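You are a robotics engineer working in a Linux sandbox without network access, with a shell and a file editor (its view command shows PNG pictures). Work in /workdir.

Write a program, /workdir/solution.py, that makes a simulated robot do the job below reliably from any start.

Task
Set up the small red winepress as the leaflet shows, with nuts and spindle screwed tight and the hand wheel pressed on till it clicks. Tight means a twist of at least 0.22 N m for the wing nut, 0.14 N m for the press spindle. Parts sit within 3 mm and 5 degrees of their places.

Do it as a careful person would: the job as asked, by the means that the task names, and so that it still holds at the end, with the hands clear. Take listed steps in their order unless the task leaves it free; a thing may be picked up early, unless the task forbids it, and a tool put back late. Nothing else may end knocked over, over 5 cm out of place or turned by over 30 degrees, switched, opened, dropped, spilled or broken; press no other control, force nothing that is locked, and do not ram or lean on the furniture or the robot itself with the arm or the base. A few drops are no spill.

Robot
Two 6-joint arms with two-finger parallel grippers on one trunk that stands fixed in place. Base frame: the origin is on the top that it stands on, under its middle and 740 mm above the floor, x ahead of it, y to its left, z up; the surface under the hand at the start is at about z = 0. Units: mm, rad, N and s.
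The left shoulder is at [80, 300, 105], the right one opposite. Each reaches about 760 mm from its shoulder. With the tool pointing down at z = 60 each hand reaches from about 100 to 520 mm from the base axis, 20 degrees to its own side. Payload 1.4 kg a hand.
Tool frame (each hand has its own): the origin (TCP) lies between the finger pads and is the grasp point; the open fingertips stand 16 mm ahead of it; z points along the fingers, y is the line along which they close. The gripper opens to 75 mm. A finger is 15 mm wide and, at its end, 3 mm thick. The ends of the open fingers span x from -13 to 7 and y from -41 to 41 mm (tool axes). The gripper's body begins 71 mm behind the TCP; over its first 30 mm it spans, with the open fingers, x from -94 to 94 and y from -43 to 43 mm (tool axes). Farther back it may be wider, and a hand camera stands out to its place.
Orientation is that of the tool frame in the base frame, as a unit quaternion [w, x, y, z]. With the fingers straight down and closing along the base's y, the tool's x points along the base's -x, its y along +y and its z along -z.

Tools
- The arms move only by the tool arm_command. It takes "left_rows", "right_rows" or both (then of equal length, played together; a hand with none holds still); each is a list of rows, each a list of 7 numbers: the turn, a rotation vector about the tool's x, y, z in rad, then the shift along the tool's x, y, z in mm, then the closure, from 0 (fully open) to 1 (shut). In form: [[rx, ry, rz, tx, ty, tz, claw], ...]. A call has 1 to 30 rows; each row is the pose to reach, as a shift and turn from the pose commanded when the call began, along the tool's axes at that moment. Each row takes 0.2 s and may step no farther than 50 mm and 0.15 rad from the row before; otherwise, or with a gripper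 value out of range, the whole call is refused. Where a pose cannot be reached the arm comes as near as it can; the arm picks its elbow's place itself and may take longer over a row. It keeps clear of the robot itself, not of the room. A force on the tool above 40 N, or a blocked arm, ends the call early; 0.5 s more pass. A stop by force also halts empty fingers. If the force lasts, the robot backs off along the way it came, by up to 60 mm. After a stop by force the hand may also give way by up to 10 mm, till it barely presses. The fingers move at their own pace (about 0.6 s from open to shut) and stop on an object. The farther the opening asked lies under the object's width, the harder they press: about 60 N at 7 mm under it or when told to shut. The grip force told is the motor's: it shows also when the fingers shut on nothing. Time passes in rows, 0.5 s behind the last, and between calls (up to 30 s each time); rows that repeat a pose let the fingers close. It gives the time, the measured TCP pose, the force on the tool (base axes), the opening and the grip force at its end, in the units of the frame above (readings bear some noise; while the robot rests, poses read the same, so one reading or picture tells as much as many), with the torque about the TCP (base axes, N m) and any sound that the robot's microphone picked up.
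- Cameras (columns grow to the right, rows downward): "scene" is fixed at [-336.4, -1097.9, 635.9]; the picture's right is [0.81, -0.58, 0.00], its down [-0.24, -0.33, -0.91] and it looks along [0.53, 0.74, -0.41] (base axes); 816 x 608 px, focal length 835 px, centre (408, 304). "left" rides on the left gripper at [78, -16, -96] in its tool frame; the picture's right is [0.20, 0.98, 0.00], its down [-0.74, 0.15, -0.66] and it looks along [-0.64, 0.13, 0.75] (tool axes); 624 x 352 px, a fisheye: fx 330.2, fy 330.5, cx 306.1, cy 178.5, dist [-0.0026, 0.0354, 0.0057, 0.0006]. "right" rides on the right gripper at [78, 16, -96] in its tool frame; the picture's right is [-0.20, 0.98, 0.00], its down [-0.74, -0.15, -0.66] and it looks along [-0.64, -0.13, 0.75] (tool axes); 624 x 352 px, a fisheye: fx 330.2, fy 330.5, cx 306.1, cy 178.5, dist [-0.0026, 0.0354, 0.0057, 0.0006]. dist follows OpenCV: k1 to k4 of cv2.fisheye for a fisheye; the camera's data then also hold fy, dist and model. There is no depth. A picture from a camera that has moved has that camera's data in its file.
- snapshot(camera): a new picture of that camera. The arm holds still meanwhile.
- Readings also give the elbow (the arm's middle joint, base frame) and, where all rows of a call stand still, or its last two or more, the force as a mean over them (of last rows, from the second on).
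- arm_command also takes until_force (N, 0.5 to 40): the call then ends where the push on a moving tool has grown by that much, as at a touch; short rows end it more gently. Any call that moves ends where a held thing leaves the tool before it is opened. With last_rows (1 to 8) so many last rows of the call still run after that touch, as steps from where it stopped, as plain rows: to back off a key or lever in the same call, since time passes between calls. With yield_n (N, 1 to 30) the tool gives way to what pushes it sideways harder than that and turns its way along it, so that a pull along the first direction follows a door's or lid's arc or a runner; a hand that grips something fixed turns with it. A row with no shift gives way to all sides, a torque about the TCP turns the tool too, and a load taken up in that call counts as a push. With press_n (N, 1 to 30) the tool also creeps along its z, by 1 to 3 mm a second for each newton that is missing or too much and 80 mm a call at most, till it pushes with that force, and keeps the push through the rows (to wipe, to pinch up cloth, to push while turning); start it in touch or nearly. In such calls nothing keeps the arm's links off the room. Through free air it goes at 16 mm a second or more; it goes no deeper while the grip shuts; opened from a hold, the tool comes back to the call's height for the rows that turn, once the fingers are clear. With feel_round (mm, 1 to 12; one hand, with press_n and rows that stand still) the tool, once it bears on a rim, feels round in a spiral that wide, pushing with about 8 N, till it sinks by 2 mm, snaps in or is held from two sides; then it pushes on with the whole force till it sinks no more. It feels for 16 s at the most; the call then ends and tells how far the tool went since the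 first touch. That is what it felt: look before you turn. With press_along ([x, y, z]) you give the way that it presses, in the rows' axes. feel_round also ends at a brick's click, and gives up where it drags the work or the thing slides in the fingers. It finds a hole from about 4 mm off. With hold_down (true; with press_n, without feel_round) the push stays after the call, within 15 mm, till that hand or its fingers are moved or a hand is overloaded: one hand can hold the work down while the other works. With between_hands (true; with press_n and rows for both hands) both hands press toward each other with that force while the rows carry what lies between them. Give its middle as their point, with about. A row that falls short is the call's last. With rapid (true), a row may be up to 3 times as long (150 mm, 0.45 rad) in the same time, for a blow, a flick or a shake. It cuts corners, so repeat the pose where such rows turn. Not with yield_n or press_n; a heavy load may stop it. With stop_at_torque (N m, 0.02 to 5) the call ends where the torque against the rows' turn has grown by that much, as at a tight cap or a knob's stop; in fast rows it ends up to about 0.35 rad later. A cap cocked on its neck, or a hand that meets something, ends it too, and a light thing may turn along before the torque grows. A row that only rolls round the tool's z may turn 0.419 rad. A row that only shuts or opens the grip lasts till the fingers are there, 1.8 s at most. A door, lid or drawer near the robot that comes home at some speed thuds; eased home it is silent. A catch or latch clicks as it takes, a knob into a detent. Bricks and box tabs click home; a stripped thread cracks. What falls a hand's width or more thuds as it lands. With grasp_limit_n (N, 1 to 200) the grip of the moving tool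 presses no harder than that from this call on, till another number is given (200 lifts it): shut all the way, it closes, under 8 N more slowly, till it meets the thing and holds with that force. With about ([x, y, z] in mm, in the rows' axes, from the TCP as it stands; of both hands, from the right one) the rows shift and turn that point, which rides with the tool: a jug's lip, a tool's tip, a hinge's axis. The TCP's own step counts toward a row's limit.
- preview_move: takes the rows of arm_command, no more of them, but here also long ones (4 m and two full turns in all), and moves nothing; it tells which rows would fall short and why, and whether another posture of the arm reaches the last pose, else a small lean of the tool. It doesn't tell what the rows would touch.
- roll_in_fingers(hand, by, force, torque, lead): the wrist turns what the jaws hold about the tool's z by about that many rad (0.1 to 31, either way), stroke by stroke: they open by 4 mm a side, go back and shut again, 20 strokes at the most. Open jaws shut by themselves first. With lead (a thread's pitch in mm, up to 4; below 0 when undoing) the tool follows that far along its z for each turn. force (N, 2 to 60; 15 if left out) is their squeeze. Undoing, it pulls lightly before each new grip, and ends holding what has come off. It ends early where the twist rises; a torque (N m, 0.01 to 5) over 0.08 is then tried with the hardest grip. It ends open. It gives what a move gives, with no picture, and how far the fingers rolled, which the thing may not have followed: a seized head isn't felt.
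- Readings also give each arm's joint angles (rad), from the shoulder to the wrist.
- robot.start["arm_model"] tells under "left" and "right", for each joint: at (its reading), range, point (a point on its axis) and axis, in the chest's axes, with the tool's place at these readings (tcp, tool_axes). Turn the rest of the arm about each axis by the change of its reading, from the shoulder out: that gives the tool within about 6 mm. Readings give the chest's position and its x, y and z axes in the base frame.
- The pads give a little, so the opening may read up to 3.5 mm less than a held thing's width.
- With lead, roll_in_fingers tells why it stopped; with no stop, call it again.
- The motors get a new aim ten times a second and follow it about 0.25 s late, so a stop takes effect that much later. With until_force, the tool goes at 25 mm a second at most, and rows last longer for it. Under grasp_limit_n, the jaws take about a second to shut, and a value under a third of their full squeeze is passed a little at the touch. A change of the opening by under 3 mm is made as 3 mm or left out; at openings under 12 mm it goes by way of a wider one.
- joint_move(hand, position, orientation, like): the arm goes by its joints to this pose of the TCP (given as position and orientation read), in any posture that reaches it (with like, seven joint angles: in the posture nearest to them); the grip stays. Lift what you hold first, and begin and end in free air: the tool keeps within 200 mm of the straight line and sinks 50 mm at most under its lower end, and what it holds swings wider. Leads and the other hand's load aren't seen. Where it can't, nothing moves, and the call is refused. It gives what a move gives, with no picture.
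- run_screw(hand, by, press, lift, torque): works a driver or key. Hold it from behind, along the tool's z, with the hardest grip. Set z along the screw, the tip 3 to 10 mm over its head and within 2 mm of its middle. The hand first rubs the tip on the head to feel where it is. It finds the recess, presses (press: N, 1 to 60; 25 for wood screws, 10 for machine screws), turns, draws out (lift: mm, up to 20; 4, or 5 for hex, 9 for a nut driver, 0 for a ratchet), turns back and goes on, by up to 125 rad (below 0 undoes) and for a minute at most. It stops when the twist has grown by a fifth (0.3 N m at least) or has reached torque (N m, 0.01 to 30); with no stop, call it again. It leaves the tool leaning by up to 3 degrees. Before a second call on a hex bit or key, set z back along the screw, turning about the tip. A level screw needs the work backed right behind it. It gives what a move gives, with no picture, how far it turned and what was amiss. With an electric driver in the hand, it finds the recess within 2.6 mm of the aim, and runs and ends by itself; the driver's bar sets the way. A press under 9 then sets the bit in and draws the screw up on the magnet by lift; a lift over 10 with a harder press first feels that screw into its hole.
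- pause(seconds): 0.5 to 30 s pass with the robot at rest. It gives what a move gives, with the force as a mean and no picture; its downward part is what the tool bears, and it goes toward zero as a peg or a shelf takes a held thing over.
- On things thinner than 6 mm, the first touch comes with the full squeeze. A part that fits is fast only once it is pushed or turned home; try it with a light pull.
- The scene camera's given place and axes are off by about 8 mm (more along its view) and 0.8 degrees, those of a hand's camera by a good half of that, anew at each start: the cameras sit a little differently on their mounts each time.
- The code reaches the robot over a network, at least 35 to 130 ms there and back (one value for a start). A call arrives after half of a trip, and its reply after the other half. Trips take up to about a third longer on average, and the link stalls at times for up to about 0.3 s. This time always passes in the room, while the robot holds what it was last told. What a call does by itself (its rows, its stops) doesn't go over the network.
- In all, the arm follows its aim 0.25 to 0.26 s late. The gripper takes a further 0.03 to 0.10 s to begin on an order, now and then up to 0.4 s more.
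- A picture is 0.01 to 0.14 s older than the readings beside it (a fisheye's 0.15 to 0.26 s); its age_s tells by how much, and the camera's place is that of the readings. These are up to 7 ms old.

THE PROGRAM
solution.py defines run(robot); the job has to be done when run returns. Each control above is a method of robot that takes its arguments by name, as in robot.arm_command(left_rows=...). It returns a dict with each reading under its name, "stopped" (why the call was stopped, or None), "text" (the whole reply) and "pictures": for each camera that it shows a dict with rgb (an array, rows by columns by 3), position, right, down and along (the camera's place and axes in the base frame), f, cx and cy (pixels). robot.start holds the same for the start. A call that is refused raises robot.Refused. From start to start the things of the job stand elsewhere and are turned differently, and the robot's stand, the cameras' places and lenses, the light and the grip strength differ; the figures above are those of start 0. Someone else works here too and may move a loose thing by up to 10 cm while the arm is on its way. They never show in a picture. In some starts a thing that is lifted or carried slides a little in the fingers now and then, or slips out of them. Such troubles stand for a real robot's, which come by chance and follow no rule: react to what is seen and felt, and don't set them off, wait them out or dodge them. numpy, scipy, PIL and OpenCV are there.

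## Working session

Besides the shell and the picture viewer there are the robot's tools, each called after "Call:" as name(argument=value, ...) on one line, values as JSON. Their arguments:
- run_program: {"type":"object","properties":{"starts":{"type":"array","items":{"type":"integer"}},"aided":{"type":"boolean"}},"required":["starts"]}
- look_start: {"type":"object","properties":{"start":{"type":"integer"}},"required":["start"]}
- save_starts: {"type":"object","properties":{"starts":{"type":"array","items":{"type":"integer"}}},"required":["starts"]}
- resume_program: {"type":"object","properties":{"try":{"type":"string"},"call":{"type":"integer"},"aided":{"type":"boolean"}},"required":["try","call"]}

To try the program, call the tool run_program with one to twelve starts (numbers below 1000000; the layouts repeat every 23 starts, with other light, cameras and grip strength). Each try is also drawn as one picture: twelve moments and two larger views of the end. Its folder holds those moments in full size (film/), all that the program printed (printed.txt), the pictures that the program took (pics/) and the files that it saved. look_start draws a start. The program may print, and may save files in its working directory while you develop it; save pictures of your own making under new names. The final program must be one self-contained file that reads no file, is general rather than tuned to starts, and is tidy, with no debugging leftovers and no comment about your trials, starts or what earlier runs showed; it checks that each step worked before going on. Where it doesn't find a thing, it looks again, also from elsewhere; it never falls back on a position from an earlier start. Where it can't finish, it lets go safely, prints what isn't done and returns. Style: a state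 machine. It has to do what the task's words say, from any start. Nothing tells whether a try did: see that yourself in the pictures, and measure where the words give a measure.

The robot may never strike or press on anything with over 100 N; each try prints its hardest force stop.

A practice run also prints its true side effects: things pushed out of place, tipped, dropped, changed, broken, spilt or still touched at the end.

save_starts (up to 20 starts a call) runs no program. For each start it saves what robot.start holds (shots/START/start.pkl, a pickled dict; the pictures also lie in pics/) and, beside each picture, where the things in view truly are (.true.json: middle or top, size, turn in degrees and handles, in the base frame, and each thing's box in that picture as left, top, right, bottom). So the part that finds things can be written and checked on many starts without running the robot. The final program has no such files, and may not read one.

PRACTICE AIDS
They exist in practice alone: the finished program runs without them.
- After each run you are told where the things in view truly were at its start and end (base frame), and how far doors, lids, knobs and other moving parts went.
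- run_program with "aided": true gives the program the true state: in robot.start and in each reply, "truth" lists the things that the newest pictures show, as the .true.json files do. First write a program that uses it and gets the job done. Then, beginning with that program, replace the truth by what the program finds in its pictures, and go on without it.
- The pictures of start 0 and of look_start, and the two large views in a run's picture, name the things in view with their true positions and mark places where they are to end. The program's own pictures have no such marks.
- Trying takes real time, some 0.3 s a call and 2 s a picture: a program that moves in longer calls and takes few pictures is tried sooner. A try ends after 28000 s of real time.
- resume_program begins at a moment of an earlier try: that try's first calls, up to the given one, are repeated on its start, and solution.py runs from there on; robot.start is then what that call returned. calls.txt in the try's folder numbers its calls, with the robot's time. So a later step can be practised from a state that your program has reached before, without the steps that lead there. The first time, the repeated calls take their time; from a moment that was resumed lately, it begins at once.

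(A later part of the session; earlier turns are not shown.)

Call:
run_program(starts=[2,4,6,8,10,11,12,14], aided=true)

```text
start 2: the program ran to its end; ended at 1052 s after 415 calls; force stops 0; side effects: none; picture: runs/019_start2/film.png
truly, at the start (base frame, mm): juice beaker middle [490.0, 313.0, 20.0], turned -6.0 degrees; stave ring middle [395.0, 537.0, 11.0], turned -90.0 degrees; oak stave middle [214.0, 676.0, 51.0], turned -93.0 degrees; oak stave middle [211.0, 633.0, 51.0], turned -93.0 degrees; oak stave middle [209.0, 590.0, 51.0], turned -93.0 degrees; oak stave middle [207.0, 547.0, 51.0], turned -93.0 degrees; oak stave middle [272.0, 673.0, 51.0], turned -93.0 degrees; oak stave middle [269.0, 630.0, 51.0], turned -93.0 degrees; oak stave middle [267.0, 587.0, 51.0], turned -93.0 degrees; oak stave middle [265.0, 544.0, 51.0], turned -93.0 degrees; basket hoop middle [632.0, 621.0, 9.0], turned 3.0 degrees; pomace parcel middle [579.0, -34.0, 18.0], turned 17.0 degrees; oak plunger middle [493.0, 121.0, 33.0], turned 167.0 degrees; press yoke middle [354.0, 420.0, 7.0], turned 16.0 degrees; wing nut middle [478.0, -177.0, 9.0], turned -36.0 degrees; wing nut middle [258.0, 33.0, 9.0], turned -124.0 degrees
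truly, at the end (base frame, mm): juice beaker middle [263.0, 151.0, 27.0], turned -134.0 degrees; stave ring middle [353.0, 240.0, 67.0], turned 135.0 degrees; oak stave middle [319.0, 207.0, 101.0], turned -135.0 degrees; oak stave middle [400.0, 240.0, 101.0], turned 180.0 degrees; oak stave middle [352.0, 287.0, 101.0], turned -90.0 degrees; oak stave middle [319.0, 274.0, 101.0], turned -45.0 degrees; oak stave middle [386.0, 274.0, 101.0], turned -135.0 degrees; oak stave middle [389.0, 419.0, 20.0], turned -74.0 degrees; oak stave middle [386.0, 206.0, 101.0], turned -45.0 degrees; oak stave middle [305.0, 240.0, 101.0], turned 180.0 degrees; basket hoop middle [632.0, 621.0, 9.0], turned 3.0 degrees; pomace parcel middle [354.0, 239.0, 79.0], turned 19.0 degrees; oak plunger middle [493.0, 121.0, 33.0], turned 167.0 degrees; press yoke middle [354.0, 420.0, 7.0], turned 16.0 degrees; wing nut middle [478.0, -177.0, 9.0], turned -36.0 degrees; wing nut middle [258.0, 33.0, 9.0], turned -124.0 degrees
[156] INSERT: dropped on purpose
[398] DRAG: the left arm stopped short: out of reach
STOPPED 400 arm_command stopped in row 2 (left hand): the arm was blocked (arm near the robot's body); the commanded pose is now the measured one
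[400] RECOVER: the left arm stopped short: stopped in row 2 (left hand): the arm was blocked (arm near the robot's body); the commanded pose is now the measured one
[404] DRAG: the left arm stopped short: out of reach
REFUSED joint_move it found no way there; nothing moved
[408] DRAG: the left arm stopped short: out of reach
[412] DRAG: the left arm stopped short: out of reach
left ['stave', 'hoop', 'plunger', 'yoke', 'nut', 'spindle', 'wheel']
calls 415 t 1052 real 1305 cpu 162

start 4: the program ran to its end; ended at 1088 s after 419 calls; force stops 0; side effects: none; picture: runs/019_start4/film.png
truly, at the start (base frame, mm): juice beaker middle [208.0, -297.0, 20.0], turned -111.0 degrees; stave ring middle [434.0, 180.0, 11.0], turned -93.0 degrees; oak stave middle [255.0, 305.0, 51.0], turned -86.0 degrees; oak stave middle [258.0, 262.0, 51.0], turned -86.0 degrees; oak stave middle [261.0, 219.0, 51.0], turned -86.0 degrees; oak stave middle [264.0, 176.0, 51.0], turned -86.0 degrees; oak stave middle [313.0, 309.0, 51.0], turned -86.0 degrees; oak stave middle [316.0, 266.0, 51.0], turned -86.0 degrees; oak stave middle [319.0, 223.0, 51.0], turned -86.0 degrees; oak stave middle [322.0, 180.0, 51.0], turned -86.0 degrees; basket hoop middle [475.0, 326.0, 9.0], turned -102.0 degrees; pomace parcel middle [561.0, -417.0, 18.0], turned -44.0 degrees; oak plunger middle [451.0, -490.0, 33.0], turned -145.0 degrees; press yoke middle [331.0, 70.0, 7.0], turned -177.0 degrees; wing nut middle [449.0, -214.0, 9.0], turned 142.0 degrees; wing nut middle [435.0, -152.0, 9.0], turned 65.0 degrees
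truly, at the end (base frame, mm): juice beaker middle [213.0, -199.0, 27.0], turned 7.0 degrees; stave ring middle [303.0, -110.0, 67.0], turned 179.0 degrees; oak stave middle [255.0, -110.0, 101.0], turned 179.0 degrees; oak stave middle [417.0, 184.0, 6.0], turned 60.0 degrees; oak stave middle [302.0, -157.0, 101.0], turned -91.0 degrees; oak stave middle [337.0, -77.0, 101.0], turned -136.0 degrees; oak stave middle [269.0, -143.0, 101.0], turned -136.0 degrees; oak stave middle [270.0, -76.0, 101.0], turned -46.0 degrees; oak stave middle [336.0, -144.0, 101.0], turned 134.0 degrees; oak stave middle [350.0, -111.0, 101.0], turned -1.0 degrees; basket hoop middle [475.0, 326.0, 9.0], turned -102.0 degrees; pomace parcel middle [303.0, -110.0, 79.0], turned 6.0 degrees; oak plunger middle [451.0, -490.0, 33.0], turned -145.0 degrees; press yoke middle [331.0, 70.0, 7.0], turned -177.0 degrees; wing nut middle [449.0, -214.0, 9.0], turned 142.0 degrees; wing nut middle [435.0, -152.0, 9.0], turned 65.0 degrees
[293] INSERT: dropped on purpose
left ['stave', 'hoop', 'plunger', 'yoke', 'nut', 'spindle', 'wheel']
calls 419 t 1088 real 1356 cpu 151

start 6: the program ran to its end; ended at 1595 s after 623 calls; force stops 0; side effects: none; picture: runs/019_start6/film.png
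truly, at the start (base frame, mm): juice beaker middle [478.0, -249.0, 20.0], turned 90.0 degrees; stave ring middle [562.0, 134.0, 11.0], turned -96.0 degrees; oak stave middle [225.0, 268.0, 51.0], turned -91.0 degrees; oak stave middle [225.0, 225.0, 51.0], turned -91.0 degrees; oak stave middle [224.0, 182.0, 51.0], turned -91.0 degrees; oak stave middle [224.0, 139.0, 51.0], turned -91.0 degrees; oak stave middle [283.0, 267.0, 51.0], turned -91.0 degrees; oak stave middle [283.0, 224.0, 51.0], turned -91.0 degrees; oak stave middle [282.0, 181.0, 51.0], turned -91.0 degrees; oak stave middle [282.0, 138.0, 51.0], turned -91.0 degrees; basket hoop middle [410.0, 184.0, 9.0], turned 179.0 degrees; pomace parcel middle [164.0, -254.0, 18.0], turned 5.0 degrees; oak plunger middle [413.0, -365.0, 33.0], turned -80.0 degrees; press yoke middle [313.0, 44.0, 7.0], turned -180.0 degrees; wing nut middle [121.0, -400.0, 9.0], turned -130.0 degrees; wing nut middle [255.0, -535.0, 9.0], turned 85.0 degrees
truly, at the end (base frame, mm): juice beaker middle [262.0, -250.0, 27.0], turned 176.0 degrees; stave ring middle [353.0, -160.0, 67.0], turned -135.0 degrees; oak stave middle [386.0, -193.0, 101.0], turned 135.0 degrees; oak stave middle [319.0, -193.0, 101.0], turned -135.0 degrees; oak stave middle [353.0, -207.0, 101.0], turned -90.0 degrees; oak stave middle [386.0, -126.0, 101.0], turned -135.0 degrees; oak stave middle [306.0, -160.0, 101.0], turned -180.0 degrees; oak stave middle [353.0, -113.0, 101.0], turned -90.0 degrees; oak stave middle [319.0, -126.0, 101.0], turned -45.0 degrees; oak stave middle [400.0, -160.0, 101.0], turned 0.0 degrees; basket hoop middle [352.0, -157.0, 141.0], turned 180.0 degrees; pomace parcel middle [353.0, -159.0, 79.0],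 turned 78.0 degrees; oak plunger middle [351.0, -160.0, 130.0], turned -39.0 degrees; press yoke middle [353.0, -159.0, 173.0], turned 90.0 degrees; wing nut middle [308.0, -556.0, 8.0], turned 49.0 degrees; wing nut middle [312.0, -465.0, 8.0], turned 82.0 degrees
[206] SET_DOWN: the left arm finds no free path
left ['nut', 'spindle', 'wheel']
calls 623 t 1595 real 1997 cpu 266

start 8: the program ran to its end; ended at 1164 s after 458 calls; force stops 0; side effects: none; picture: runs/019_start8/film.png
truly, at the start (base frame, mm): juice beaker middle [496.0, -135.0, 20.0], turned -30.0 degrees; stave ring middle [483.0, 177.0, 11.0], turned -84.0 degrees; oak stave middle [307.0, 291.0, 51.0], turned -87.0 degrees; oak stave middle [310.0, 248.0, 51.0], turned -87.0 degrees; oak stave middle [312.0, 205.0, 51.0], turned -87.0 degrees; oak stave middle [315.0, 162.0, 51.0], turned -87.0 degrees; oak stave middle [365.0, 294.0, 51.0], turned -87.0 degrees; oak stave middle [368.0, 252.0, 51.0], turned -87.0 degrees; oak stave middle [370.0, 209.0, 51.0], turned -87.0 degrees; oak stave middle [373.0, 166.0, 51.0], turned -87.0 degrees; basket hoop middle [502.0, 332.0, 9.0], turned -26.0 degrees; pomace parcel middle [477.0, -460.0, 18.0], turned -140.0 degrees; oak plunger middle [581.0, -444.0, 33.0], turned 9.0 degrees; press yoke middle [376.0, 47.0, 7.0], turned -172.0 degrees; wing nut middle [235.0, -348.0, 9.0], turned -49.0 degrees; wing nut middle [316.0, -283.0, 9.0], turned 33.0 degrees
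truly, at the end (base frame, mm): juice beaker middle [264.0, -199.0, 27.0], turned 23.0 degrees; stave ring middle [353.0, -110.0, 67.0], turned -90.0 degrees; oak stave middle [353.0, -62.0, 101.0], turned -90.0 degrees; oak stave middle [467.0, 114.0, 6.0], turned -4.0 degrees; oak stave middle [305.0, -109.0, 101.0], turned 180.0 degrees; oak stave middle [319.0, -76.0, 101.0], turned -45.0 degrees; basket hoop middle [502.0, 332.0, 9.0], turned -26.0 degrees; pomace parcel middle [352.0, -110.0, 79.0], turned -86.0 degrees; oak plunger middle [581.0, -444.0, 33.0], turned 9.0 degrees; press yoke middle [376.0, 47.0, 7.0], turned -172.0 degrees; wing nut middle [235.0, -348.0, 9.0], turned -49.0 degrees; wing nut middle [316.0, -283.0, 9.0], turned 33.0 degrees; press spindle middle [465.0, -299.0, 12.0], turned 55.0 degrees; hand wheel middle [286.0, -463.0, 7.0], turned 43.0 degrees; screw holder middle [393.0, -410.0, 17.0], turned -90.0 degrees; rubber seal middle [308.0, -570.0, 16.0], turned -90.0 degrees
[132] INSERT: dropped on purpose
left ['stave', 'hoop', 'plunger', 'yoke', 'nut', 'spindle', 'wheel']
calls 458 t 1164 real 1460 cpu 161

start 10: the program ran to its end; ended at 976 s after 384 calls; force stops 0; side effects: none; picture: runs/019_start10/film.png
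truly, at the start (base frame, mm): juice beaker middle [195.0, -371.0, 20.0], turned 115.0 degrees; stave ring middle [458.0, 171.0, 11.0], turned -81.0 degrees; oak stave middle [214.0, 306.0, 51.0], turned -119.0 degrees; oak stave middle [193.0, 268.0, 51.0], turned -119.0 degrees; oak stave middle [172.0, 230.0, 51.0], turned -119.0 degrees; oak stave middle [152.0, 193.0, 51.0], turned -119.0 degrees; oak stave middle [265.0, 277.0, 51.0], turned -119.0 degrees; oak stave middle [244.0, 240.0, 51.0], turned -119.0 degrees; oak stave middle [223.0, 202.0, 51.0], turned -119.0 degrees; oak stave middle [202.0, 165.0, 51.0], turned -119.0 degrees; basket hoop middle [603.0, 296.0, 9.0], turned 95.0 degrees; pomace parcel middle [578.0, -373.0, 18.0], turned 51.0 degrees; oak plunger middle [397.0, -303.0, 33.0], turned -40.0 degrees; press yoke middle [350.0, 50.0, 7.0], turned -178.0 degrees; wing nut middle [479.0, -418.0, 9.0], turned 151.0 degrees; wing nut middle [478.0, -116.0, 9.0], turned -173.0 degrees
truly, at the end (base frame, mm): juice beaker middle [262.0, -198.0, 27.0], turned -120.0 degrees; stave ring middle [353.0, -109.0, 67.0], turned -135.0 degrees; oak stave middle [386.0, -143.0, 101.0], turned 135.0 degrees; oak stave middle [193.0, 268.0, 51.0], turned -119.0 degrees; oak stave middle [172.0, 230.0, 51.0], turned -119.0 degrees; oak stave middle [400.0, -110.0, 101.0], turned -180.0 degrees; oak stave middle [215.0, -22.0, 11.0], turned 0.0 degrees; oak stave middle [319.0, -143.0, 101.0], turned -135.0 degrees; oak stave middle [353.0, -157.0, 101.0], turned -90.0 degrees; oak stave middle [386.0, -76.0, 101.0], turned -135.0 degrees; basket hoop middle [603.0, 296.0, 9.0], turned 95.0 degrees; pomace parcel middle [354.0, -109.0, 79.0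], turned 82.0 degrees; oak plunger middle [397.0, -303.0, 33.0], turned -40.0 degrees; press yoke middle [326.0, 95.0, 7.0], turned -152.0 degrees; wing nut middle [479.0, -418.0, 9.0], turned 151.0 degrees; wing nut middle [478.0, -116.0, 9.0], turned -173.0 degrees
[356] INSERT: the left arm is held back
[359] INSERT: the left arm is held back
[362] SET_DOWN: the left arm is held back
STOPPED 365 arm_command stopped in row 15 (left hand): the held thing left the tool; the commanded pose is now the measured one
[365] INSERT: the left arm stopped short: stopped in row 15 (left hand): the held thing left the tool; the commanded pose is now the measured one
[370] SEARCH: the left arm is held back
[372] FETCH: the left arm is held back
[373] FETCH: the left arm is held back
[374] FETCH: the left arm is held back
[376] FETCH: the left arm is held back
[378] FINISH: the left arm is held back
[379] FINISH: the left arm is held back
[380] FINISH: the left arm is held back
[381] FINISH: the left arm is held back
[382] FINISH: the left arm is held back
[383] FINISH: the left arm is held back
[384] FINISH: the left arm is held back
left ['stave', 'hoop', 'plunger', 'yoke', 'nut', 'spindle', 'wheel']
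calls 384 t 976 real 1485 cpu 128

start 11: the program ran to its end; ended at 527 s after 260 calls; force stops 0; side effects: none; picture: runs/019_start11/film.png
truly, at the start (base frame, mm): juice beaker middle [279.0, -398.0, 20.0], turned 146.0 degrees; stave ring middle [478.0, 96.0, 11.0], turned -89.0 degrees; oak stave middle [313.0, 273.0, 51.0], turned -90.0 degrees; oak stave middle [313.0, 230.0, 51.0], turned -90.0 degrees; oak stave middle [313.0, 187.0, 51.0], turned -90.0 degrees; oak stave middle [313.0, 144.0, 51.0], turned -90.0 degrees; oak stave middle [371.0, 274.0, 51.0], turned -90.0 degrees; oak stave middle [371.0, 231.0, 51.0], turned -90.0 degrees; oak stave middle [371.0, 188.0, 51.0], turned -90.0 degrees; oak stave middle [371.0, 145.0, 51.0], turned -90.0 degrees; basket hoop middle [634.0, 197.0, 9.0], turned -45.0 degrees; pomace parcel middle [205.0, -553.0, 18.0], turned -169.0 degrees; oak plunger middle [567.0, -549.0, 33.0], turned -107.0 degrees; press yoke middle [209.0, 13.0, 7.0], turned 163.0 degrees; wing nut middle [512.0, -147.0, 9.0], turned -16.0 degrees; press spindle middle [468.0, -447.0, 12.0], turned 143.0 degrees
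truly, at the end (base frame, mm): juice beaker middle [263.0, -249.0, 27.0], turned 167.0 degrees; stave ring middle [353.0, -160.0, 67.0], turned 180.0 degrees; oak stave middle [313.0, 273.0, 51.0], turned -90.0 degrees; oak stave middle [313.0, 230.0, 51.0], turned -90.0 degrees; oak stave middle [313.0, 187.0, 51.0], turned -90.0 degrees; oak stave middle [313.0, 144.0, 51.0], turned -90.0 degrees; oak stave middle [371.0, 274.0, 51.0], turned -90.0 degrees; oak stave middle [371.0, 231.0, 51.0], turned -90.0 degrees; oak stave middle [371.0, 188.0, 51.0], turned -90.0 degrees; oak stave middle [371.0, 145.0, 51.0], turned -90.0 degrees; basket hoop middle [634.0, 197.0, 9.0], turned -45.0 degrees; pomace parcel middle [205.0, -553.0, 18.0], turned -169.0 degrees; oak plunger middle [567.0, -549.0, 33.0], turned -107.0 degrees; press yoke middle [209.0, 13.0, 7.0], turned 163.0 degrees; wing nut middle [512.0, -147.0, 9.0], turned -16.0 degrees; wing nut middle [582.0, -436.0, 9.0], turned -114.0 degrees
left ['parcel', 'stave', 'hoop', 'plunger', 'yoke', 'nut', 'spindle', 'wheel']
calls 260 t 527 real 596 cpu 48

start 12: the program ran to its end; ended at 1655 s after 698 calls; force stops 0; side effects: none; picture: runs/019_start12/film.png
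truly, at the start (base frame, mm): juice beaker middle [276.0, -358.0, 20.0], turned 33.0 degrees; stave ring middle [477.0, 191.0, 11.0], turned -84.0 degrees; oak stave middle [287.0, 279.0, 51.0], turned -82.0 degrees; oak stave middle [294.0, 237.0, 51.0], turned -82.0 degrees; oak stave middle [300.0, 194.0, 51.0], turned -82.0 degrees; oak stave middle [306.0, 152.0, 51.0], turned -82.0 degrees; oak stave middle [345.0, 288.0, 51.0], turned -82.0 degrees; oak stave middle [351.0, 245.0, 51.0], turned -82.0 degrees; oak stave middle [357.0, 203.0, 51.0], turned -82.0 degrees; oak stave middle [363.0, 160.0, 51.0], turned -82.0 degrees; basket hoop middle [505.0, 346.0, 9.0], turned -84.0 degrees; pomace parcel middle [229.0, -457.0, 18.0], turned 131.0 degrees; oak plunger middle [388.0, -310.0, 33.0], turned -90.0 degrees; press yoke middle [396.0, 74.0, 7.0], turned 11.0 degrees; wing nut middle [484.0, -377.0, 9.0], turned -68.0 degrees; wing nut middle [540.0, -404.0, 9.0], turned 14.0 degrees
truly, at the end (base frame, mm): juice beaker middle [263.0, -200.0, 27.0], turned 111.0 degrees; stave ring middle [353.0, -110.0, 67.0], turned -135.0 degrees; oak stave middle [352.0, -63.0, 101.0], turned -90.0 degrees; oak stave middle [305.0, -110.0, 101.0], turned 0.0 degrees; oak stave middle [352.0, -157.0, 101.0], turned -90.0 degrees; oak stave middle [400.0, -110.0, 101.0], turned 0.0 degrees; oak stave middle [386.0, -77.0, 101.0], turned -135.0 degrees; oak stave middle [463.0, 191.0, 6.0], turned 48.0 degrees; oak stave middle [319.0, -143.0, 101.0], turned -135.0 degrees; oak stave middle [386.0, -144.0, 101.0], turned -45.0 degrees; basket hoop middle [505.0, 346.0, 9.0], turned -84.0 degrees; pomace parcel middle [354.0, -110.0, 79.0], turned 163.0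 degrees; oak plunger middle [388.0, -310.0, 33.0], turned -90.0 degrees; press yoke middle [403.0, 49.0, 7.0], turned 21.0 degrees; wing nut middle [484.0, -377.0, 9.0], turned -68.0 degrees; wing nut middle [540.0, -404.0, 9.0], turned 14.0 degrees
[347] SEARCH: the left arm is held back
left ['stave', 'hoop', 'plunger', 'yoke', 'nut', 'spindle', 'wheel']
calls 698 t 1655 real 1869 cpu 192

start 14: the program ran to its end; ended at 1390 s after 603 calls; force stops 0; side effects: none; picture: runs/019_start14/film.png
truly, at the start (base frame, mm): juice beaker middle [491.0, 193.0, 20.0], turned -49.0 degrees; stave ring middle [528.0, 546.0, 11.0], turned -177.0 degrees; oak stave middle [249.0, 629.0, 51.0], turned -110.0 degrees; oak stave middle [234.0, 589.0, 51.0], turned -110.0 degrees; oak stave middle [219.0, 549.0, 51.0], turned -110.0 degrees; oak stave middle [204.0, 508.0, 51.0], turned -110.0 degrees; oak stave middle [304.0, 609.0, 51.0], turned -110.0 degrees; oak stave middle [289.0, 569.0, 51.0], turned -110.0 degrees; oak stave middle [274.0, 528.0, 51.0], turned -110.0 degrees; oak stave middle [259.0, 488.0, 51.0], turned -110.0 degrees; basket hoop middle [523.0, 718.0, 9.0], turned -151.0 degrees; pomace parcel middle [482.0, -104.0, 18.0], turned 21.0 degrees; oak plunger middle [119.0, 64.0, 33.0], turned -95.0 degrees; press yoke middle [475.0, 352.0, 7.0], turned -95.0 degrees; wing nut middle [667.0, -35.0, 9.0], turned 78.0 degrees; wing nut middle [602.0, -63.0, 9.0], turned -161.0 degrees
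truly, at the end (base frame, mm): juice beaker middle [264.0, 152.0, 27.0], turned -166.0 degrees; stave ring middle [353.0, 240.0, 67.0], turned 135.0 degrees; oak stave middle [353.0, 287.0, 101.0], turned -90.0 degrees; oak stave middle [400.0, 239.0, 101.0], turned 179.0 degrees; oak stave middle [352.0, 193.0, 101.0], turned -90.0 degrees; oak stave middle [320.0, 207.0, 101.0], turned -135.0 degrees; oak stave middle [305.0, 240.0, 101.0], turned 180.0 degrees; oak stave middle [319.0, 273.0, 101.0], turned -46.0 degrees; oak stave middle [386.0, 273.0, 101.0], turned -135.0 degrees; basket hoop middle [352.0, 238.0, 141.0], turned 134.0 degrees; pomace parcel middle [353.0, 241.0, 79.0], turned 97.0 degrees; oak plunger middle [352.0, 240.0, 130.0], turned -22.0 degrees; press yoke middle [353.0, 240.0, 173.0], turned 90.0 degrees; wing nut middle [667.0, -35.0, 9.0], turned 78.0 degrees; wing nut middle [240.0, 65.0, 7.0], turned 156.0 degrees; press spindle middle [496.0, 43.0, 12.0], turned 165.0 degrees
left ['nut', 'spindle', 'wheel']
calls 603 t 1390 real 1683 cpu 206
```

```bash
cd /workdir && tail -n 75 runs/019_start4/dev.txt | cut -c1-230
```

```text
[271] INSERT stave t 678 real 943 cpu 99
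[273]  examine stave sup 1.06 moved (-0.1 -0.0 0.2 | 0.0 -0.1 -0.1) tool (-0.7 0.9 -0.1 | -0.0 -0.1 -0.1)
[275]  examine stave sup 1.07 moved (-0.1 0.0 0.1 | 0.0 -0.1 0.0) tool (-0.0 -0.5 -0.0 | 0.1 -0.0 0.1)
[275]   lined (-0.3 -0.0 26.0 | 0.0 0.3 -0.1) want (0.0 0.0 25.5 | 0.0 0.0 0.0) F [ 0.6 -1.6  1.2]
[276]   guided (1.0 -0.5 9.4 | -0.4 -0.8 0.2) want (0.0 0.0 16.0 | 0.0 0.0 0.0) F [ 0.1 -0.4  0.1] open 25.0
[277]   guided (0.2 -0.3 0.5 | -0.2 -0.3 0.2) want (1.0 -0.5 3.0 | 0.0 0.0 0.0) F [-0.1  0.1 -0.3] open 25.0
[277]   try_seat True [0. 0.]
[279]   let go
[279] CHECK stave t 702 real 990 cpu 102
[281]  examine stave sup 1.07 moved (-0.2 -0.4 0.0 | -0.2 -0.7 -0.1) tool (-0.4 -1.3 -0.3 | 0.1 -0.1 0.1)
[281]   sits (0.0 0.0 -0.0 | 0.0 -0.0 -0.0) ([270.0, -76.0, 101.0], -46.0, 0)
[281] ADVANCE stave t 704 real 994 cpu 104
[281] CHOOSE stave t 704 real 994 cpu 104
[281]  plan stave left cost 2.0 w 12 pitch 25 spot False seat (47.4 0.0 0.0 | 0.0 0.0 0.0)
[281] FETCH stave t 704 real 995 cpu 104
[284]  examine stave sup 1.10 moved (0.0 0.2 -0.0 | -0.0 -0.0 -0.1) tool (0.1 -0.0 0.3 | -0.0 0.1 0.1)
[286]  examine stave sup 1.00 moved (-0.1 0.0 -0.0 | -0.0 -0.0 0.1) tool (0.1 0.6 0.1 | -0.1 0.0 -0.1)
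[291]  examine stave sup 1.13 moved (0.1 -0.4 0.4 | -0.6 -0.2 0.1) tool (-0.2 -0.9 -0.0 | 0.2 -0.0 0.1)
[291]   took True left open 10.9 w 12 pitch 25 grip 56.7
[291] INSERT stave t 722 real 1012 cpu 106
[292]    reply {'heard': 'thud'}
[293] TROUBLE INSERT dropped on purpose
[293] RECOVER stave t 728 real 1018 cpu 106
[295]   let go
[295] SEARCH stave t 731 real 1019 cpu 106
[302]  locate stave True [366.96  97.13   6.  ] z axis [ 0.99 -0.12  0.  ] ([366.0, 107.0, 6.0], 83.0, 90)
[302] CHOOSE stave t 745 real 1032 cpu 107
[302]  plan stave right cost 4.4 w 26 pitch 50 spot False seat (47.4 0.0 0.0 | 0.0 0.0 0.0)
[302] FETCH stave t 745 real 1032 cpu 108
[307]  examine stave sup 0.62 moved (0.0 0.1 0.0 | -0.0 0.0 0.0) tool (1.0 -1.2 0.3 | 0.1 0.1 0.1)
[307] SEARCH stave t 760 real 1042 cpu 108
[316]  locate rack True [292.21 233.72  12.85] z axis [0. 0. 1.] None
[316] CHOOSE stave t 782 real 1061 cpu 109
[316]  plan stave right cost 4.6 w 26 pitch 55 spot False seat (47.4 0.0 0.0 | 0.0 0.0 0.0)
[316] FETCH stave t 782 real 1061 cpu 109
[320]  examine stave sup 0.69 moved (-0.0 0.0 0.0 | 0.0 0.0 -0.1) tool (0.2 -0.2 0.3 | 0.0 -0.0 -0.0)
[322]  examine stave sup 0.92 moved (-0.2 -0.4 0.0 | -0.0 -0.0 -0.5) tool (1.4 -0.4 0.4 | 0.0 0.2 0.1)
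[327]  examine stave sup 1.00 moved (-1.0 -0.1 -3.2 | -0.1 0.2 -0.1) tool (0.5 2.0 0.9 | -0.3 0.1 0.0)
[327]   took True right open 25.0 w 26 pitch 55 grip 56.6
[327] INSERT stave t 805 real 1080 cpu 110
[329]  examine stave sup 0.87 moved (0.6 -0.3 1.8 | 0.1 0.2 -0.1) tool (0.3 0.6 -0.3 | -0.2 0.2 0.1)
[331]  examine stave sup 0.86 moved (-0.0 -0.0 0.1 | -0.1 -0.0 0.0) tool (-0.2 -0.9 0.4 | 0.2 -0.1 0.0)
[332]   lined (0.2 -0.3 24.8 | 0.0 0.0 -0.0) want (0.0 0.0 25.5 | 0.0 0.0 0.0) F [-0.6  0.9 -0.6]
[333]   guided (0.2 0.2 13.8 | 0.5 -0.2 0.1) want (0.0 0.0 16.0 | 0.0 0.0 0.0) F [ 0.9  0.9 -0.7] open 25.0
[334]   guided (0.4 1.0 0.6 | 0.3 -0.3 -0.1) want (0.2 0.2 3.0 | 0.0 0.0 0.0) F [ 1.5  0.9 -0.6] open 25.0
[334]   try_seat True [0. 0.]
[336]   let go
[336] CHECK stave t 833 real 1132 cpu 113
[338]  examine stave sup 0.72 moved (0.9 -0.5 -1.2 | -1.2 -2.6 -0.2) tool (0.1 -0.6 0.5 | 0.2 0.1 0.0)
[338]   sits (0.0 0.0 0.0 | 0.0 0.0 -0.0) ([255.0, -110.0, 101.0], 179.0, 0)
[338] ADVANCE stave t 836 real 1136 cpu 114
[338] CHOOSE stave t 836 real 1136 cpu 114
[338] DRAG stave t 836 real 1136 cpu 114
[342]  examine stave sup 0.87 moved (0.0 0.4 0.9 | 0.2 0.0 0.0) tool (-0.6 -0.6 0.1 | 0.1 -0.1 -0.1)
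[348] SEARCH stave t 875 real 1166 cpu 119
[356]  locate stave True [401.87  98.19   6.  ] z axis [ 0.99 -0.14  0.  ] ([399.0, 109.0, 6.0], -116.0, 90)
[356] CHOOSE stave t 890 real 1178 cpu 120
[356] DRAG stave t 890 real 1179 cpu 120
[360]  examine stave sup 0.81 moved (-0.0 0.3 -2.1 | -0.1 0.0 0.0) tool (0.2 0.6 -1.1 | -0.1 0.1 0.1)
[366] SEARCH stave t 928 real 1211 cpu 125
[374]  locate stave True [346.16 107.22   6.  ] z axis [ 0.99 -0.12  0.  ] ([345.0, 118.0, 6.0], -179.0, 90)
[374] CHOOSE stave t 949 real 1228 cpu 127
[374] DRAG stave t 949 real 1231 cpu 129
[377]  examine stave sup 0.85 moved (-0.0 1.5 -1.4 | 0.0 -0.0 -0.0) tool (0.0 -0.5 0.4 | -0.0 -0.1 0.0)
[383] SEARCH stave t 982 real 1257 cpu 132
[391]  locate stave True [407.64 111.03   6.  ] z axis [ 0.99 -0.15  0.  ] ([405.0, 121.0, 6.0], 92.0, 90)
[391] CHOOSE stave t 997 real 1271 cpu 133
[391] DRAG stave t 997 real 1274 cpu 135
[394]  examine stave sup 0.89 moved (-0.0 0.1 -0.5 | 0.2 0.0 0.0) tool (-0.4 -1.4 0.1 | 0.2 -0.2 0.3)
[398] SEARCH stave t 1022 real 1296 cpu 139
[406]  locate stave True [410.68 134.25   6.  ] z axis [ 1.   -0.06  0.  ] ([408.0, 145.0, 6.0], 98.0, 90)
[406] CHOOSE stave t 1037 real 1309 cpu 140
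[406] DRAG stave t 1037 real 1312 cpu 142
[410]  examine stave sup 0.94 moved (0.0 0.5 -0.2 | -0.0 -0.0 -0.0) tool (0.3 -0.1 -0.2 | -0.0 -0.2 -0.2)
[415] FINISH stave t 1078 real 1349 cpu 151
```

```bash
cd /workdir && cat dev/dbg.py dev/ov.py; cat src/50_search.py
```

```text
# dev helpers: overlays of every examined picture, checkpoints
def _crop(im, cx, cy, w, h, z, lab='', gain=1.0):
    M = np.float32([[z, 0, -(cx - w / 2) * z + (z - 1) / 2], [0, z, -(cy - h / 2) * z + (z - 1) / 2]])
    o = cv2.warpAffine(im, M, (int(w * z), int(h * z)), flags=cv2.INTER_CUBIC)
    return np.ascontiguousarray((255 * (o / 255.) ** (1 / gain)).astype(np.uint8)[..., ::-1])
LOGF = None
def log(*a):
    global LOGF
    LOGF = LOGF or open('dev.txt', 'w')
    print(f'[{REC.n}]', *a, file=LOGF, flush=True)
def fmt(T):
    v = six_vector(T) if np.ndim(T) == 2 else T
    return '(' + ' '.join(f'{x:.1f}' for x in v[:3]) + ' | ' + ' '.join(f'{x/DEG:.1f}' for x in v[3:]) + ')'
_snap = Arm.snapshot
def _snapshot(s, eye=None):
    global LAST
    LAST = _snap(s, eye); return LAST
Arm.snapshot = _snapshot
def overlay(sc, pic, name):
    im = _crop(pic.rgb, 312, 176, 624, 352, 2, gain=1.25)
    for sg in sc.sightings([pic], sc.parts(), 2):
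        if sg.edges.count:
            for u, v in (sg.edges.uv + .5) * 2 - .5: cv2.rectangle(im, (int(u), int(v)), (int(u) + 1, int(v) + 1), (0, 255, 0), -1)
    cv2.putText(im, f'{REC.n} {name}', (330, 60), 0, .8, (0, 255, 255), 2); os.makedirs('ov', exist_ok=True)
    cv2.imwrite(f'ov/{REC.n:04d}.jpg', im, [cv2.IMWRITE_JPEG_QUALITY, 90])
_exam = Scene.examine
def _examine(s, arm, thing, *a, **k):
    l0, t0 = thing.local.value, arm.pose; r = _exam(s, arm, thing, *a, **k)
    log(f' examine {thing.kind} sup {r:.2f} moved', fmt(inv(l0) @ thing.local.value), 'tool', fmt(inv(t0) @ arm.pose)); overlay(s, LAST, thing.kind); return r
Scene.examine = _examine
def truth(kind, near):
    for r in reversed(REC.truths):
        L = [t for t in r if kind in t['name'].split()[-1]]
        if L:
            t = min(L, key=lambda t: norm(np.array(t['centre']) - near)); return t['centre'], t['yaw'], t['tilt']
START = int(os.getcwd().split('start')[-1].split('_')[0])
import sys,glob,cv2,numpy as np
# ov.py run cols scale [x0,y0,w,h] names...
run,cols,scale,*names=sys.argv[1:];box=None
if names and ',' in names[0]: box=list(map(int,names.pop(0).split(',')))
fs=[f'/workdir/runs/{run}/ov/{int(n):04d}.jpg' if '/' not in n else f'/workdir/runs/{n.split("/")[0]}/ov/{int(n.split("/")[1]):04d}.jpg' for n in names] or sorted(glob.glob(f'/workdir/runs/{run}/ov/*.jpg'))
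ims=[]
for f in fs:
    im=cv2.imread(f)
    if box: im=im[box[1]:box[1]+box[3],box[0]:box[0]+box[2]].copy();cv2.putText(im,f[-8:-4],(5,22),0,.7,(0,255,255),2)
    ims.append(cv2.resize(im,None,fx=float(scale),fy=float(scale),interpolation=cv2.INTER_AREA))
cols=int(cols);ims+=[ims[0]*0]*(-len(ims)%cols)
cv2.imwrite('/workdir/v/a.png',np.vstack([np.hstack(ims[i:i+cols]) for i in range(0,len(ims),cols)]))
# ---------------------------------------------------------------------------
# Finding the table and the things on it
# ---------------------------------------------------------------------------

AREA = np.array([[20.0, -760.0], [780.0, 860.0]])
CELL = 2.0
LYING = turn(0, np.pi / 2)
LYING_NUT = shift(z=8.4) @ LYING @ shift(z=-11)
TIPPED_NUT = shift(z=7.2) @ turn(0, 122 * DEG) @ shift(z=-11)

# The ways in which a thing can rest on the table, the usual one first, each with the turn after which
# it looks the same.
RESTS = {
    "press": [(np.eye(4), 2 * np.pi)],
    "ring": [(np.eye(4), np.pi / 4)],
    "hoop": [(np.eye(4), np.pi / 4)],
    "yoke": [(np.eye(4), np.pi)],
    "rack": [(np.eye(4), 2 * np.pi)],
    "block": [(np.eye(4), np.pi / 2)],
    "beaker": [(np.eye(4), 0)],
    "parcel": [(np.eye(4), 0)],
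    "plunger": [(np.eye(4), 0)],
    "wheel": [(np.eye(4), 0)],
    "nut": [(LYING_NUT, 2 * np.pi), (np.eye(4), np.pi), (TIPPED_NUT, 2 * np.pi),
            (LYING_NUT @ turn(2, 20 * DEG), 2 * np.pi), (LYING_NUT @ turn(2, -20 * DEG), 2 * np.pi)],
    "spindle": [(shift(z=11.5) @ turn(0, 83 * DEG) @ shift(z=-39), 2 * np.pi)],
    "stave": [(np.eye(4), np.pi), (shift(z=6) @ turn(1, np.pi / 2) @ shift(z=-45), 2 * np.pi),
              (shift(z=13) @ LYING @ shift(z=-45), 2 * np.pi)],
}

# The ways to lay a thing down, the best first. A nut that is laid with its wings level rolls over.
STEADY_RESTS = RESTS | {"nut": RESTS["nut"][1:]}

# Redness, yellowness and brightness against the table's wood, and how much they vary.
RED, BLACK, OAK = (0.8, -0.3, -0.5), (-0.29, -0.5, -0.72), (0.12, 0.2, -0.35)
TINTS = {
    "press": ((0.25, -0.05, -0.5), (0.3, 0.2, 0.4)), "hoop": (RED, (0.35, 0.25, 0.4)), "yoke": (RED, (0.35, 0.25, 0.4)),
    "ring": (BLACK, (0.15, 0.2, 0.3)), "wheel": (BLACK, (0.15, 0.2, 0.3)),
    "rack": (OAK, (0.12, 0.2, 0.3)), "stave": (OAK, (0.12, 0.2, 0.3)), "plunger": (OAK, (0.12, 0.2, 0.3)),
    "block": ((-0.03, 0, 0), (0.1, 0.15, 0.2)), "parcel": ((-0.06, -0.03, 0.02), (0.08, 0.12, 0.12)),
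    "beaker": ((-0.14, -0.24, -0.2), (0.12, 0.15, 0.2)), "nut": ((-0.03, 0.4, -0.1), (0.12, 0.18, 0.3)),
    "spindle": ((-0.22, -0.42, -0.25), (0.1, 0.16, 0.3)),
}


def tint_misfit(kind, tint, channels=3):
    usual, spread = TINTS[kind]
    return (((tint - usual) / spread)[..., :channels] ** 2).sum(-1)


def level_grid(low, high, step):
    x, y = (np.arange(a, b, step) for a, b in zip(low, high))
    return np.stack(np.broadcast_arrays(x[:, None], y[None], 0.0), -1)


def table_plane(pictures):
    """The frame of the nearly level plane on which the pictures' textures agree best."""
    tile, heights = 10, span(40, 2)
    grid = level_grid((60, -700), (710, 800), 5)
    total, squares = np.zeros((2, len(heights)) + grid.shape[:2], np.float32)
    for picture in pictures:
        grey = np.float32(picture.rgb).sum(2)
        fine = cv2.GaussianBlur(grey, (0, 0), 1.0) - cv2.GaussianBlur(grey, (0, 0), 2.5)
        fine *= picture.open_pixels() / np.sqrt(cv2.GaussianBlur(fine ** 2, (0, 0), 5) + 9)
        into = inv(picture.eye.pose)
        under, level, over = (picture.project(apply(into, grid + z * UP)) for z in (-40, 0, 40))
        for k, u in enumerate(heights / 40):
            texture = sample(fine, level + u * (over - under) / 2 + u * u * ((over + under) / 2 - level))
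            total[k] += texture
            squares[k] += texture ** 2
    rows, columns = np.array(grid.shape[:2]) // tile
    match = (total ** 2 - squares).reshape(len(heights), rows, tile, columns, tile).mean((2, 4))
    match = np.arcsinh(match.reshape(len(heights), -1))
    middles = grid.reshape(rows, tile, columns, tile, 3).mean((1, 3)).reshape(-1, 3) - [350, 0, -1]
    plane = np.zeros(3)
    for steps in ((0.005, 0.003, 2), (0.001, 0.0006, 0.4)):
        planes = plane + lattice(span(12, 1), span(12, 1), span(12, 1)) * steps
        index = (planes @ middles.T - heights[0]) / 2
        scores = sum(np.interp(at, np.arange(len(heights)), m) for at, m in zip(index.T, match.T))
        plane = planes[scores.argmax()]
    return motion([350, 0, plane[2], plane[1], -plane[0], 0]) @ shift(x=-350)


def find_leaflet(points):
    """The pose of the leaning sheet on which the most features lie."""
    points = points[(points[:, 2] > 15) & (points[:, 0] < AREA[1, 0] - 40)]
    best, pose = 40, None
    for yaw in span(15, 0.5) * DEG:
        sheet = apply(inv(turn(2, yaw) @ LEAFLET_LEAN), points)
        for level in sheet[:40 * (len(sheet) // 40):len(sheet) // 40 or 1, 2]:
            across = np.sort(sheet[np.abs(sheet[:, 2] - level) < 2.5, 1])
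            ends = np.searchsorted(across, across + 410)
            first = (ends - np.arange(len(ends))).argmax()
            if ends[first] - first > best:
                best, middle = ends[first] - first, np.percentile(across[first:ends[first]], [0.5, 99.5]).mean()
                pose = turn(2, yaw) @ shift(level / LEAFLET_LEAN[0, 2], middle)
    return pose


class Bench:
    """The bare wood. Past its rim other things may stand, the taller the farther out."""

    def __init__(self, top):
        wood = np.uint8((np.abs(top.paint[..., :2]) < [0.15, 0.2]).all(-1))
        _, labels, stats, _ = cv2.connectedComponentsWithStats(cv2.morphologyEx(wood, cv2.MORPH_OPEN, np.ones((9, 9))))
        hull = cv2.convexHull(np.float32(top.grid[labels == 1 + stats[1:, cv2.CC_STAT_AREA].argmax(), :2]))
        corners = cv2.approxPolyDP(hull, 6, True)[:, 0]
        self.inward = unit(np.roll(corners, -1, 0) - corners)[:, ::-1] * [-1, 1]
        self.rim = (self.inward * corners).sum(1)
        self.gaps = CELL * cv2.distanceTransform(cv2.medianBlur(wood, 7), cv2.DIST_L2, 3)

    def bare(self, points):
        """How far points are from anything that isn't the colour of wood."""
        cells = ((points[..., :2] - AREA[0]) / CELL).astype(int).clip(0, np.array(self.gaps.shape) - 1)
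        return self.gaps[cells[..., 0], cells[..., 1]]

    def take_in(self, points):
        """Moves the rim out past points at which a part was found."""
        self.rim = np.minimum(self.rim, (points[:, :2] @ self.inward.T).min(0))

    def inset(self, points):
        return (points[..., :2] @ self.inward.T - self.rim).min(-1)

    def height(self, points):
        return np.clip(-0.6 * (self.inset(points) + 15), 0, 130)


class TopView:
    """The pictures laid onto level planes, on which level edges keep their true shape."""

    MARGIN = 90

    def __init__(self, pictures, area):
        self.pictures, self.low = pictures, area[0]
        self.grid = level_grid(*area, CELL)
        self.masks = [picture.open_pixels() for picture in pictures]
        self.slices, self.paint = {}, self.tints(10)

    def layers(self, z):
        """Per picture: the window of cells that it shows, their colours and their weights."""
        for picture, mask in zip(self.pictures, self.masks):
            eye = picture.eye.pose
            into = inv(eye)
            coarse = self.grid[::8, ::8] + z * UP
            quality = ((eye[2, 3] - z) / norm(coarse - eye[:3, 3])).clip(0, 1)
            cells = np.argwhere((sample(mask, picture.project(apply(into, coarse))) > 0) & (quality > 0.5))
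            if not len(cells):
                continue
            window = tuple(slice(max(0, 8 * a - 8), 8 * b + 9) for a, b in zip(cells.min(0), cells.max(0)))
            points = self.grid[window] + z * UP
            uv = picture.project(apply(into, points))
            steep = ((eye[2, 3] - z) / norm(points - eye[:3, 3]) - 0.5).clip(0, 1)
            blur = max(0.3, 0.35 * CELL * picture.focal[0] / max(eye[2, 3] - z, 60))
            colours = sample(cv2.GaussianBlur(picture.rgb, (0, 0), blur), uv)
            yield picture, window, colours, np.float32(2 * steep * sample(mask, uv))

    def edges(self, z):
        if z not in self.slices:
            total = np.zeros((8,) + self.grid.shape[:2], np.float32)
            weights = np.full(self.grid.shape[:2], 0.1, np.float32)
            for _, window, colours, weight in self.layers(z):
                gx, gy, noise = colour_gradients(colours)
                for k, edge in enumerate(edge_maps(gy, gx, noise)):
                    total[k][window] += weight * edge
                weights[window] += weight
            spread = [cv2.GaussianBlur(cv2.dilate(edge / weights, np.ones((2, 2))), (0, 0), 0.7) for edge in total]
            self.slices[z] = [np.pad(np.int8(100 * (edge - cv2.blur(edge, (15, 15)))), self.MARGIN)
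                              for edge in spread]
        return self.slices[z]

    def tints(self, z):
        """Each cell's tint against the wood; far from any tint where no picture shows the cell."""
        total = np.zeros(self.grid.shape[:2] + (4,), np.float32) + [0.01, 0.01, 0.01, 1e-3]
        for picture, window, colours, weight in self.layers(z):
            total[window] += np.dstack([picture.against_wood(tints(colours)) * weight[..., None], weight])
        return np.float32(total[..., :3] / total[..., 3:])

    def candidates(self, kind, shape, rest, period, allowed, count):
        """The poses at which the shape's outline from above and its colour fit best."""
        far = turn(0, np.pi) @ shift(z=-3000) @ rest
        points, tangents, _ = outline(shape, far, 2 / 3000)
        chosen = np.linspace(0, len(points) - 1, min(len(points), 70)).astype(int)
        points, tangents = apply(rest, points[chosen]), tangents[chosen] @ rest[:3, :3].T
        levels = np.array([6, 11, 16, 22, 26, 33, 39, 48, 60, 66, 96, 167, 192])
        levels = levels[np.abs(points[:, 2:] - levels).argmin(1)]
        rows, columns = self.grid.shape[:2]
        skin = apply(rest, shape.skin[::8])
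        paint = np.exp(-tint_misfit(kind, self.paint, 2) / 2) * 20 * len(points) / len(skin)
        paint = np.pad(np.int16(paint), self.MARGIN)
        best, best_yaw = np.zeros((rows, columns), np.int16), np.zeros((rows, columns), np.float32)
        for yaw in np.linspace(0, period, int(period * norm(points[:, :2]).mean() / 2.5) + 2)[:-1]:
            score = np.zeros((rows, columns), np.int16)
            cells = np.rint(apply(turn(2, yaw), points)[:, :2] / CELL).astype(int) + self.MARGIN
            for (i, j), k, z in zip(cells, normal_index(apply(turn(2, yaw), tangents)), levels):
                score += self.edges(z)[k][i:i + rows, j:j + columns]
            for i, j in np.rint(apply(turn(2, yaw), skin)[:, :2] / CELL).astype(int) + self.MARGIN:
                score += paint[i:i + rows, j:j + columns]
            best_yaw[score > best] = yaw
            np.maximum(best, score, out=best)
        poses, best = [], best * allowed
        for _ in range(count):
            i, j = np.unravel_index(best.argmax(), best.shape)
            poses.append(shift(*self.grid[i, j] - [1, 1, 0]) @ turn(2, best_yaw[i, j]) @ rest)
            best[max(0, i - 6):i + 7, max(0, j - 6):j + 7] = 0
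        return poses


class Guess:
    """A shape at a pose on the table, fitted to pictures and judged by them."""

    def __init__(self, kind, shape, pose, pictures, screens):
        self.kind, self.shape, self.pose = kind, shape, pose
        views = [(picture, inv(picture.eye.pose)) for picture in pictures]
        for reach, blur in ((6, 2.5), (4, 1.2), (3, 0.8)):
            found = [(Edges(picture, shape, into @ self.pose, screens[picture], reach), into) for picture, into in views]
            found = [(edges, into) for edges, into in found if edges.share > 0.4 and edges.count > 8]
            found = sorted(found, key=lambda pair: -pair[0].count)[:5]
            views = [(edges.picture, into) for edges, into in found]
            for _ in range(3 if found else 0):
                self.slide(found, blur)
        self.support, self.tint = 0.0, np.zeros(3)
        if found:
            agreement = np.concatenate([edges.agreement(into @ self.pose, 0.8) for edges, into in found])
            self.support = agreement.sum() / (len(agreement) + 10)
            self.tint = np.median([self.tint_in(picture, into, screens[picture]) for picture, into in views], 0)

    @property
    def middle(self):
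        return apply(self.pose, self.shape.middle)

    @property
    def merit(self):
        return self.support - 0.02 * tint_misfit(self.kind, self.tint)

    def slide(self, found, blur):
        frame = shift(*self.middle)
        ways = adjoint(inv(self.pose) @ frame)[:, [0, 1, 5]]
        H, g = map(sum, zip(*(edges.pull(into @ self.pose, blur) for edges, into in found)))
        step = np.linalg.solve(ways.T @ H @ ways + np.diag([0.05, 0.05, 30]), ways.T @ g)
        self.pose = frame @ shift(*step[:2]) @ turn(2, step[2]) @ inv(frame) @ self.pose

    def tint_in(self, picture, into, screens):
        T = into @ self.pose
        skin, ground = apply(T, self.shape.skin), apply(into, polygon(self.shape.radius + 8, 0, 40, self.middle[:2]))
        own, around = (picture.tints_at(points[picture.shows(points, [apply(T, self.shape.triangles), *screens])])
                       for points in (skin, ground))
        if not len(own) or not len(around):
            return np.zeros(3)
        return np.r_[picture.against_wood(np.median(own, 0))[:2], np.median(own[:, 2]) - np.median(around[:, 2])]
```

```bash
cd /workdir && grep -n "" runs/019_start6/dev.txt | sed -n '/CHOOSE nut\|plan nut/,$p' | cut -d: -f2- | cut -c1-200 | head -120
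```

```text
[549]  plan nut right cost 2.5 w 37.6 pitch 75 spot False seat (0.0 -90.0 180.3 | 0.0 0.0 0.0)
[549] FETCH nut t 1324 real 1689 cpu 172
[553]  examine nut sup 0.02 moved (0.0 0.0 -0.0 | -0.0 -0.0 0.0) tool (-1.2 0.2 -0.6 | 0.0 -0.3 0.0)
[553] SEARCH nut t 1336 real 1698 cpu 173
[561]  locate nut True [ 307.74 -467.8     8.4 ] z axis [ 0.99 -0.12  0.  ] ([312.0, -465.0, 8.0], 82.0, 90)
[561] CHOOSE nut t 1352 real 1712 cpu 174
[561] DRAG nut t 1352 real 1722 cpu 184
[565]  examine nut sup 0.78 moved (-0.4 0.0 -0.1 | 0.0 0.5 0.0) tool (0.1 -0.6 0.1 | 0.2 0.0 0.0)
[569] SEARCH nut t 1399 real 1768 cpu 195
[577]  locate nut True [ 118.27 -496.23    8.4 ] z axis [ 1.   -0.09  0.  ] ([124.0, -494.0, 8.0], 85.0, 90)
[577] CHOOSE nut t 1414 real 1783 cpu 196
[577] DRAG nut t 1414 real 1793 cpu 207
[580]  examine nut sup 0.82 moved (0.5 -0.2 0.2 | -0.3 -0.7 -0.0) tool (0.1 0.0 0.2 | -0.0 0.0 -0.0)
[584] SEARCH nut t 1457 real 1833 cpu 215
[592]  locate nut True [ 179.68 -488.93    8.4 ] z axis [0.83 0.55 0.  ] ([184.0, -487.0, 8.0], 124.0, 90)
[592] CHOOSE nut t 1472 real 1848 cpu 216
[592] DRAG nut t 1472 real 1859 cpu 227
[595]  examine nut sup 0.85 moved (0.1 -0.1 -0.9 | 0.1 0.4 -0.0) tool (0.1 0.1 0.4 | 0.1 0.1 0.0)
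[599] SEARCH nut t 1514 real 1899 cpu 237
[607]  locate nut True [ 239.53 -489.43    8.4 ] z axis [0.16 0.99 0.  ] ([244.0, -486.0, 8.0], 171.0, 90)
[607] CHOOSE nut t 1530 real 1917 cpu 238
[607] DRAG nut t 1530 real 1927 cpu 248
[610]  examine nut sup 0.84 moved (0.5 -0.2 -0.1 | -0.1 -0.2 -0.0) tool (0.1 -0.1 0.0 | 0.0 0.0 -0.0)
[614] SEARCH nut t 1566 real 1962 cpu 254
[622]  locate nut True [ 307.4  -467.46    8.4 ] z axis [ 0.99 -0.13  0.  ] ([312.0, -465.0, 8.0], 82.0, 90)
[622] CHOOSE nut t 1580 real 1976 cpu 255
[622] FINISH nut t 1580 real 1987 cpu 266
```

```bash
cd /workdir && grep -n "" runs/019_start14/dev.txt | sed -n '/CHOOSE nut\|plan nut/,$p' | cut -d: -f2- | cut -c1-200 | head -120
```

```text
[425] CHOOSE nut t 954 real 1286 cpu 144
[425] DRAG nut t 954 real 1292 cpu 150
[428]  examine nut sup 0.90 moved (-1.6 0.6 1.1 | 0.8 2.3 -0.0) tool (-0.5 -0.5 -1.0 | 0.0 -0.0 0.2)
[432] SEARCH nut t 989 real 1325 cpu 159
[440]  locate nut True [ 431.59 -136.16    8.4 ] z axis [-0.39  0.92  0.  ] ([433.0, -138.0, 8.0], -156.0, 90)
[440] CHOOSE nut t 1007 real 1340 cpu 159
[440] DRAG nut t 1007 real 1346 cpu 165
[445]  examine nut sup 0.81 moved (0.4 -0.2 1.0 | 0.2 0.7 -0.0) tool (-2.6 -0.2 0.9 | 0.1 -0.3 -0.2)
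[454] SEARCH nut t 1062 real 1390 cpu 168
[463]  locate nut False [ 302.46 -113.85    8.4 ] z axis [-0.4   0.92 -0.  ] ([307.0, -115.0, 8.0], -158.0, 90)
[520]  locate nut True [ 303.94 -113.21    8.4 ] z axis [-0.39  0.92  0.  ] ([307.0, -115.0, 8.0], -158.0, 90)
[520] CHOOSE nut t 1190 real 1494 cpu 174
[520] DRAG nut t 1190 real 1500 cpu 179
[524]  examine nut sup 0.93 moved (0.9 -0.3 -0.4 | -0.4 -1.0 -0.0) tool (0.4 0.5 -0.8 | -0.1 0.0 -0.0)
[528] SEARCH nut t 1228 real 1536 cpu 187
[537]  locate nut False [262.73 -44.96   8.4 ] z axis [-0.37  0.93 -0.  ] ([269.0, -45.0, 8.0], -147.0, 90)
[594]  locate nut True [265.24 -43.49   8.4 ] z axis [-0.53  0.85  0.  ] ([269.0, -45.0, 8.0], -147.0, 90)
[594] CHOOSE nut t 1352 real 1644 cpu 194
[594] DRAG nut t 1352 real 1651 cpu 200
[597]  examine nut sup 1.01 moved (-0.8 0.3 0.0 | 0.2 0.4 -0.0) tool (0.5 -0.6 0.2 | 0.1 0.1 0.1)
[601] FINISH nut t 1385 real 1679 cpu 206
```

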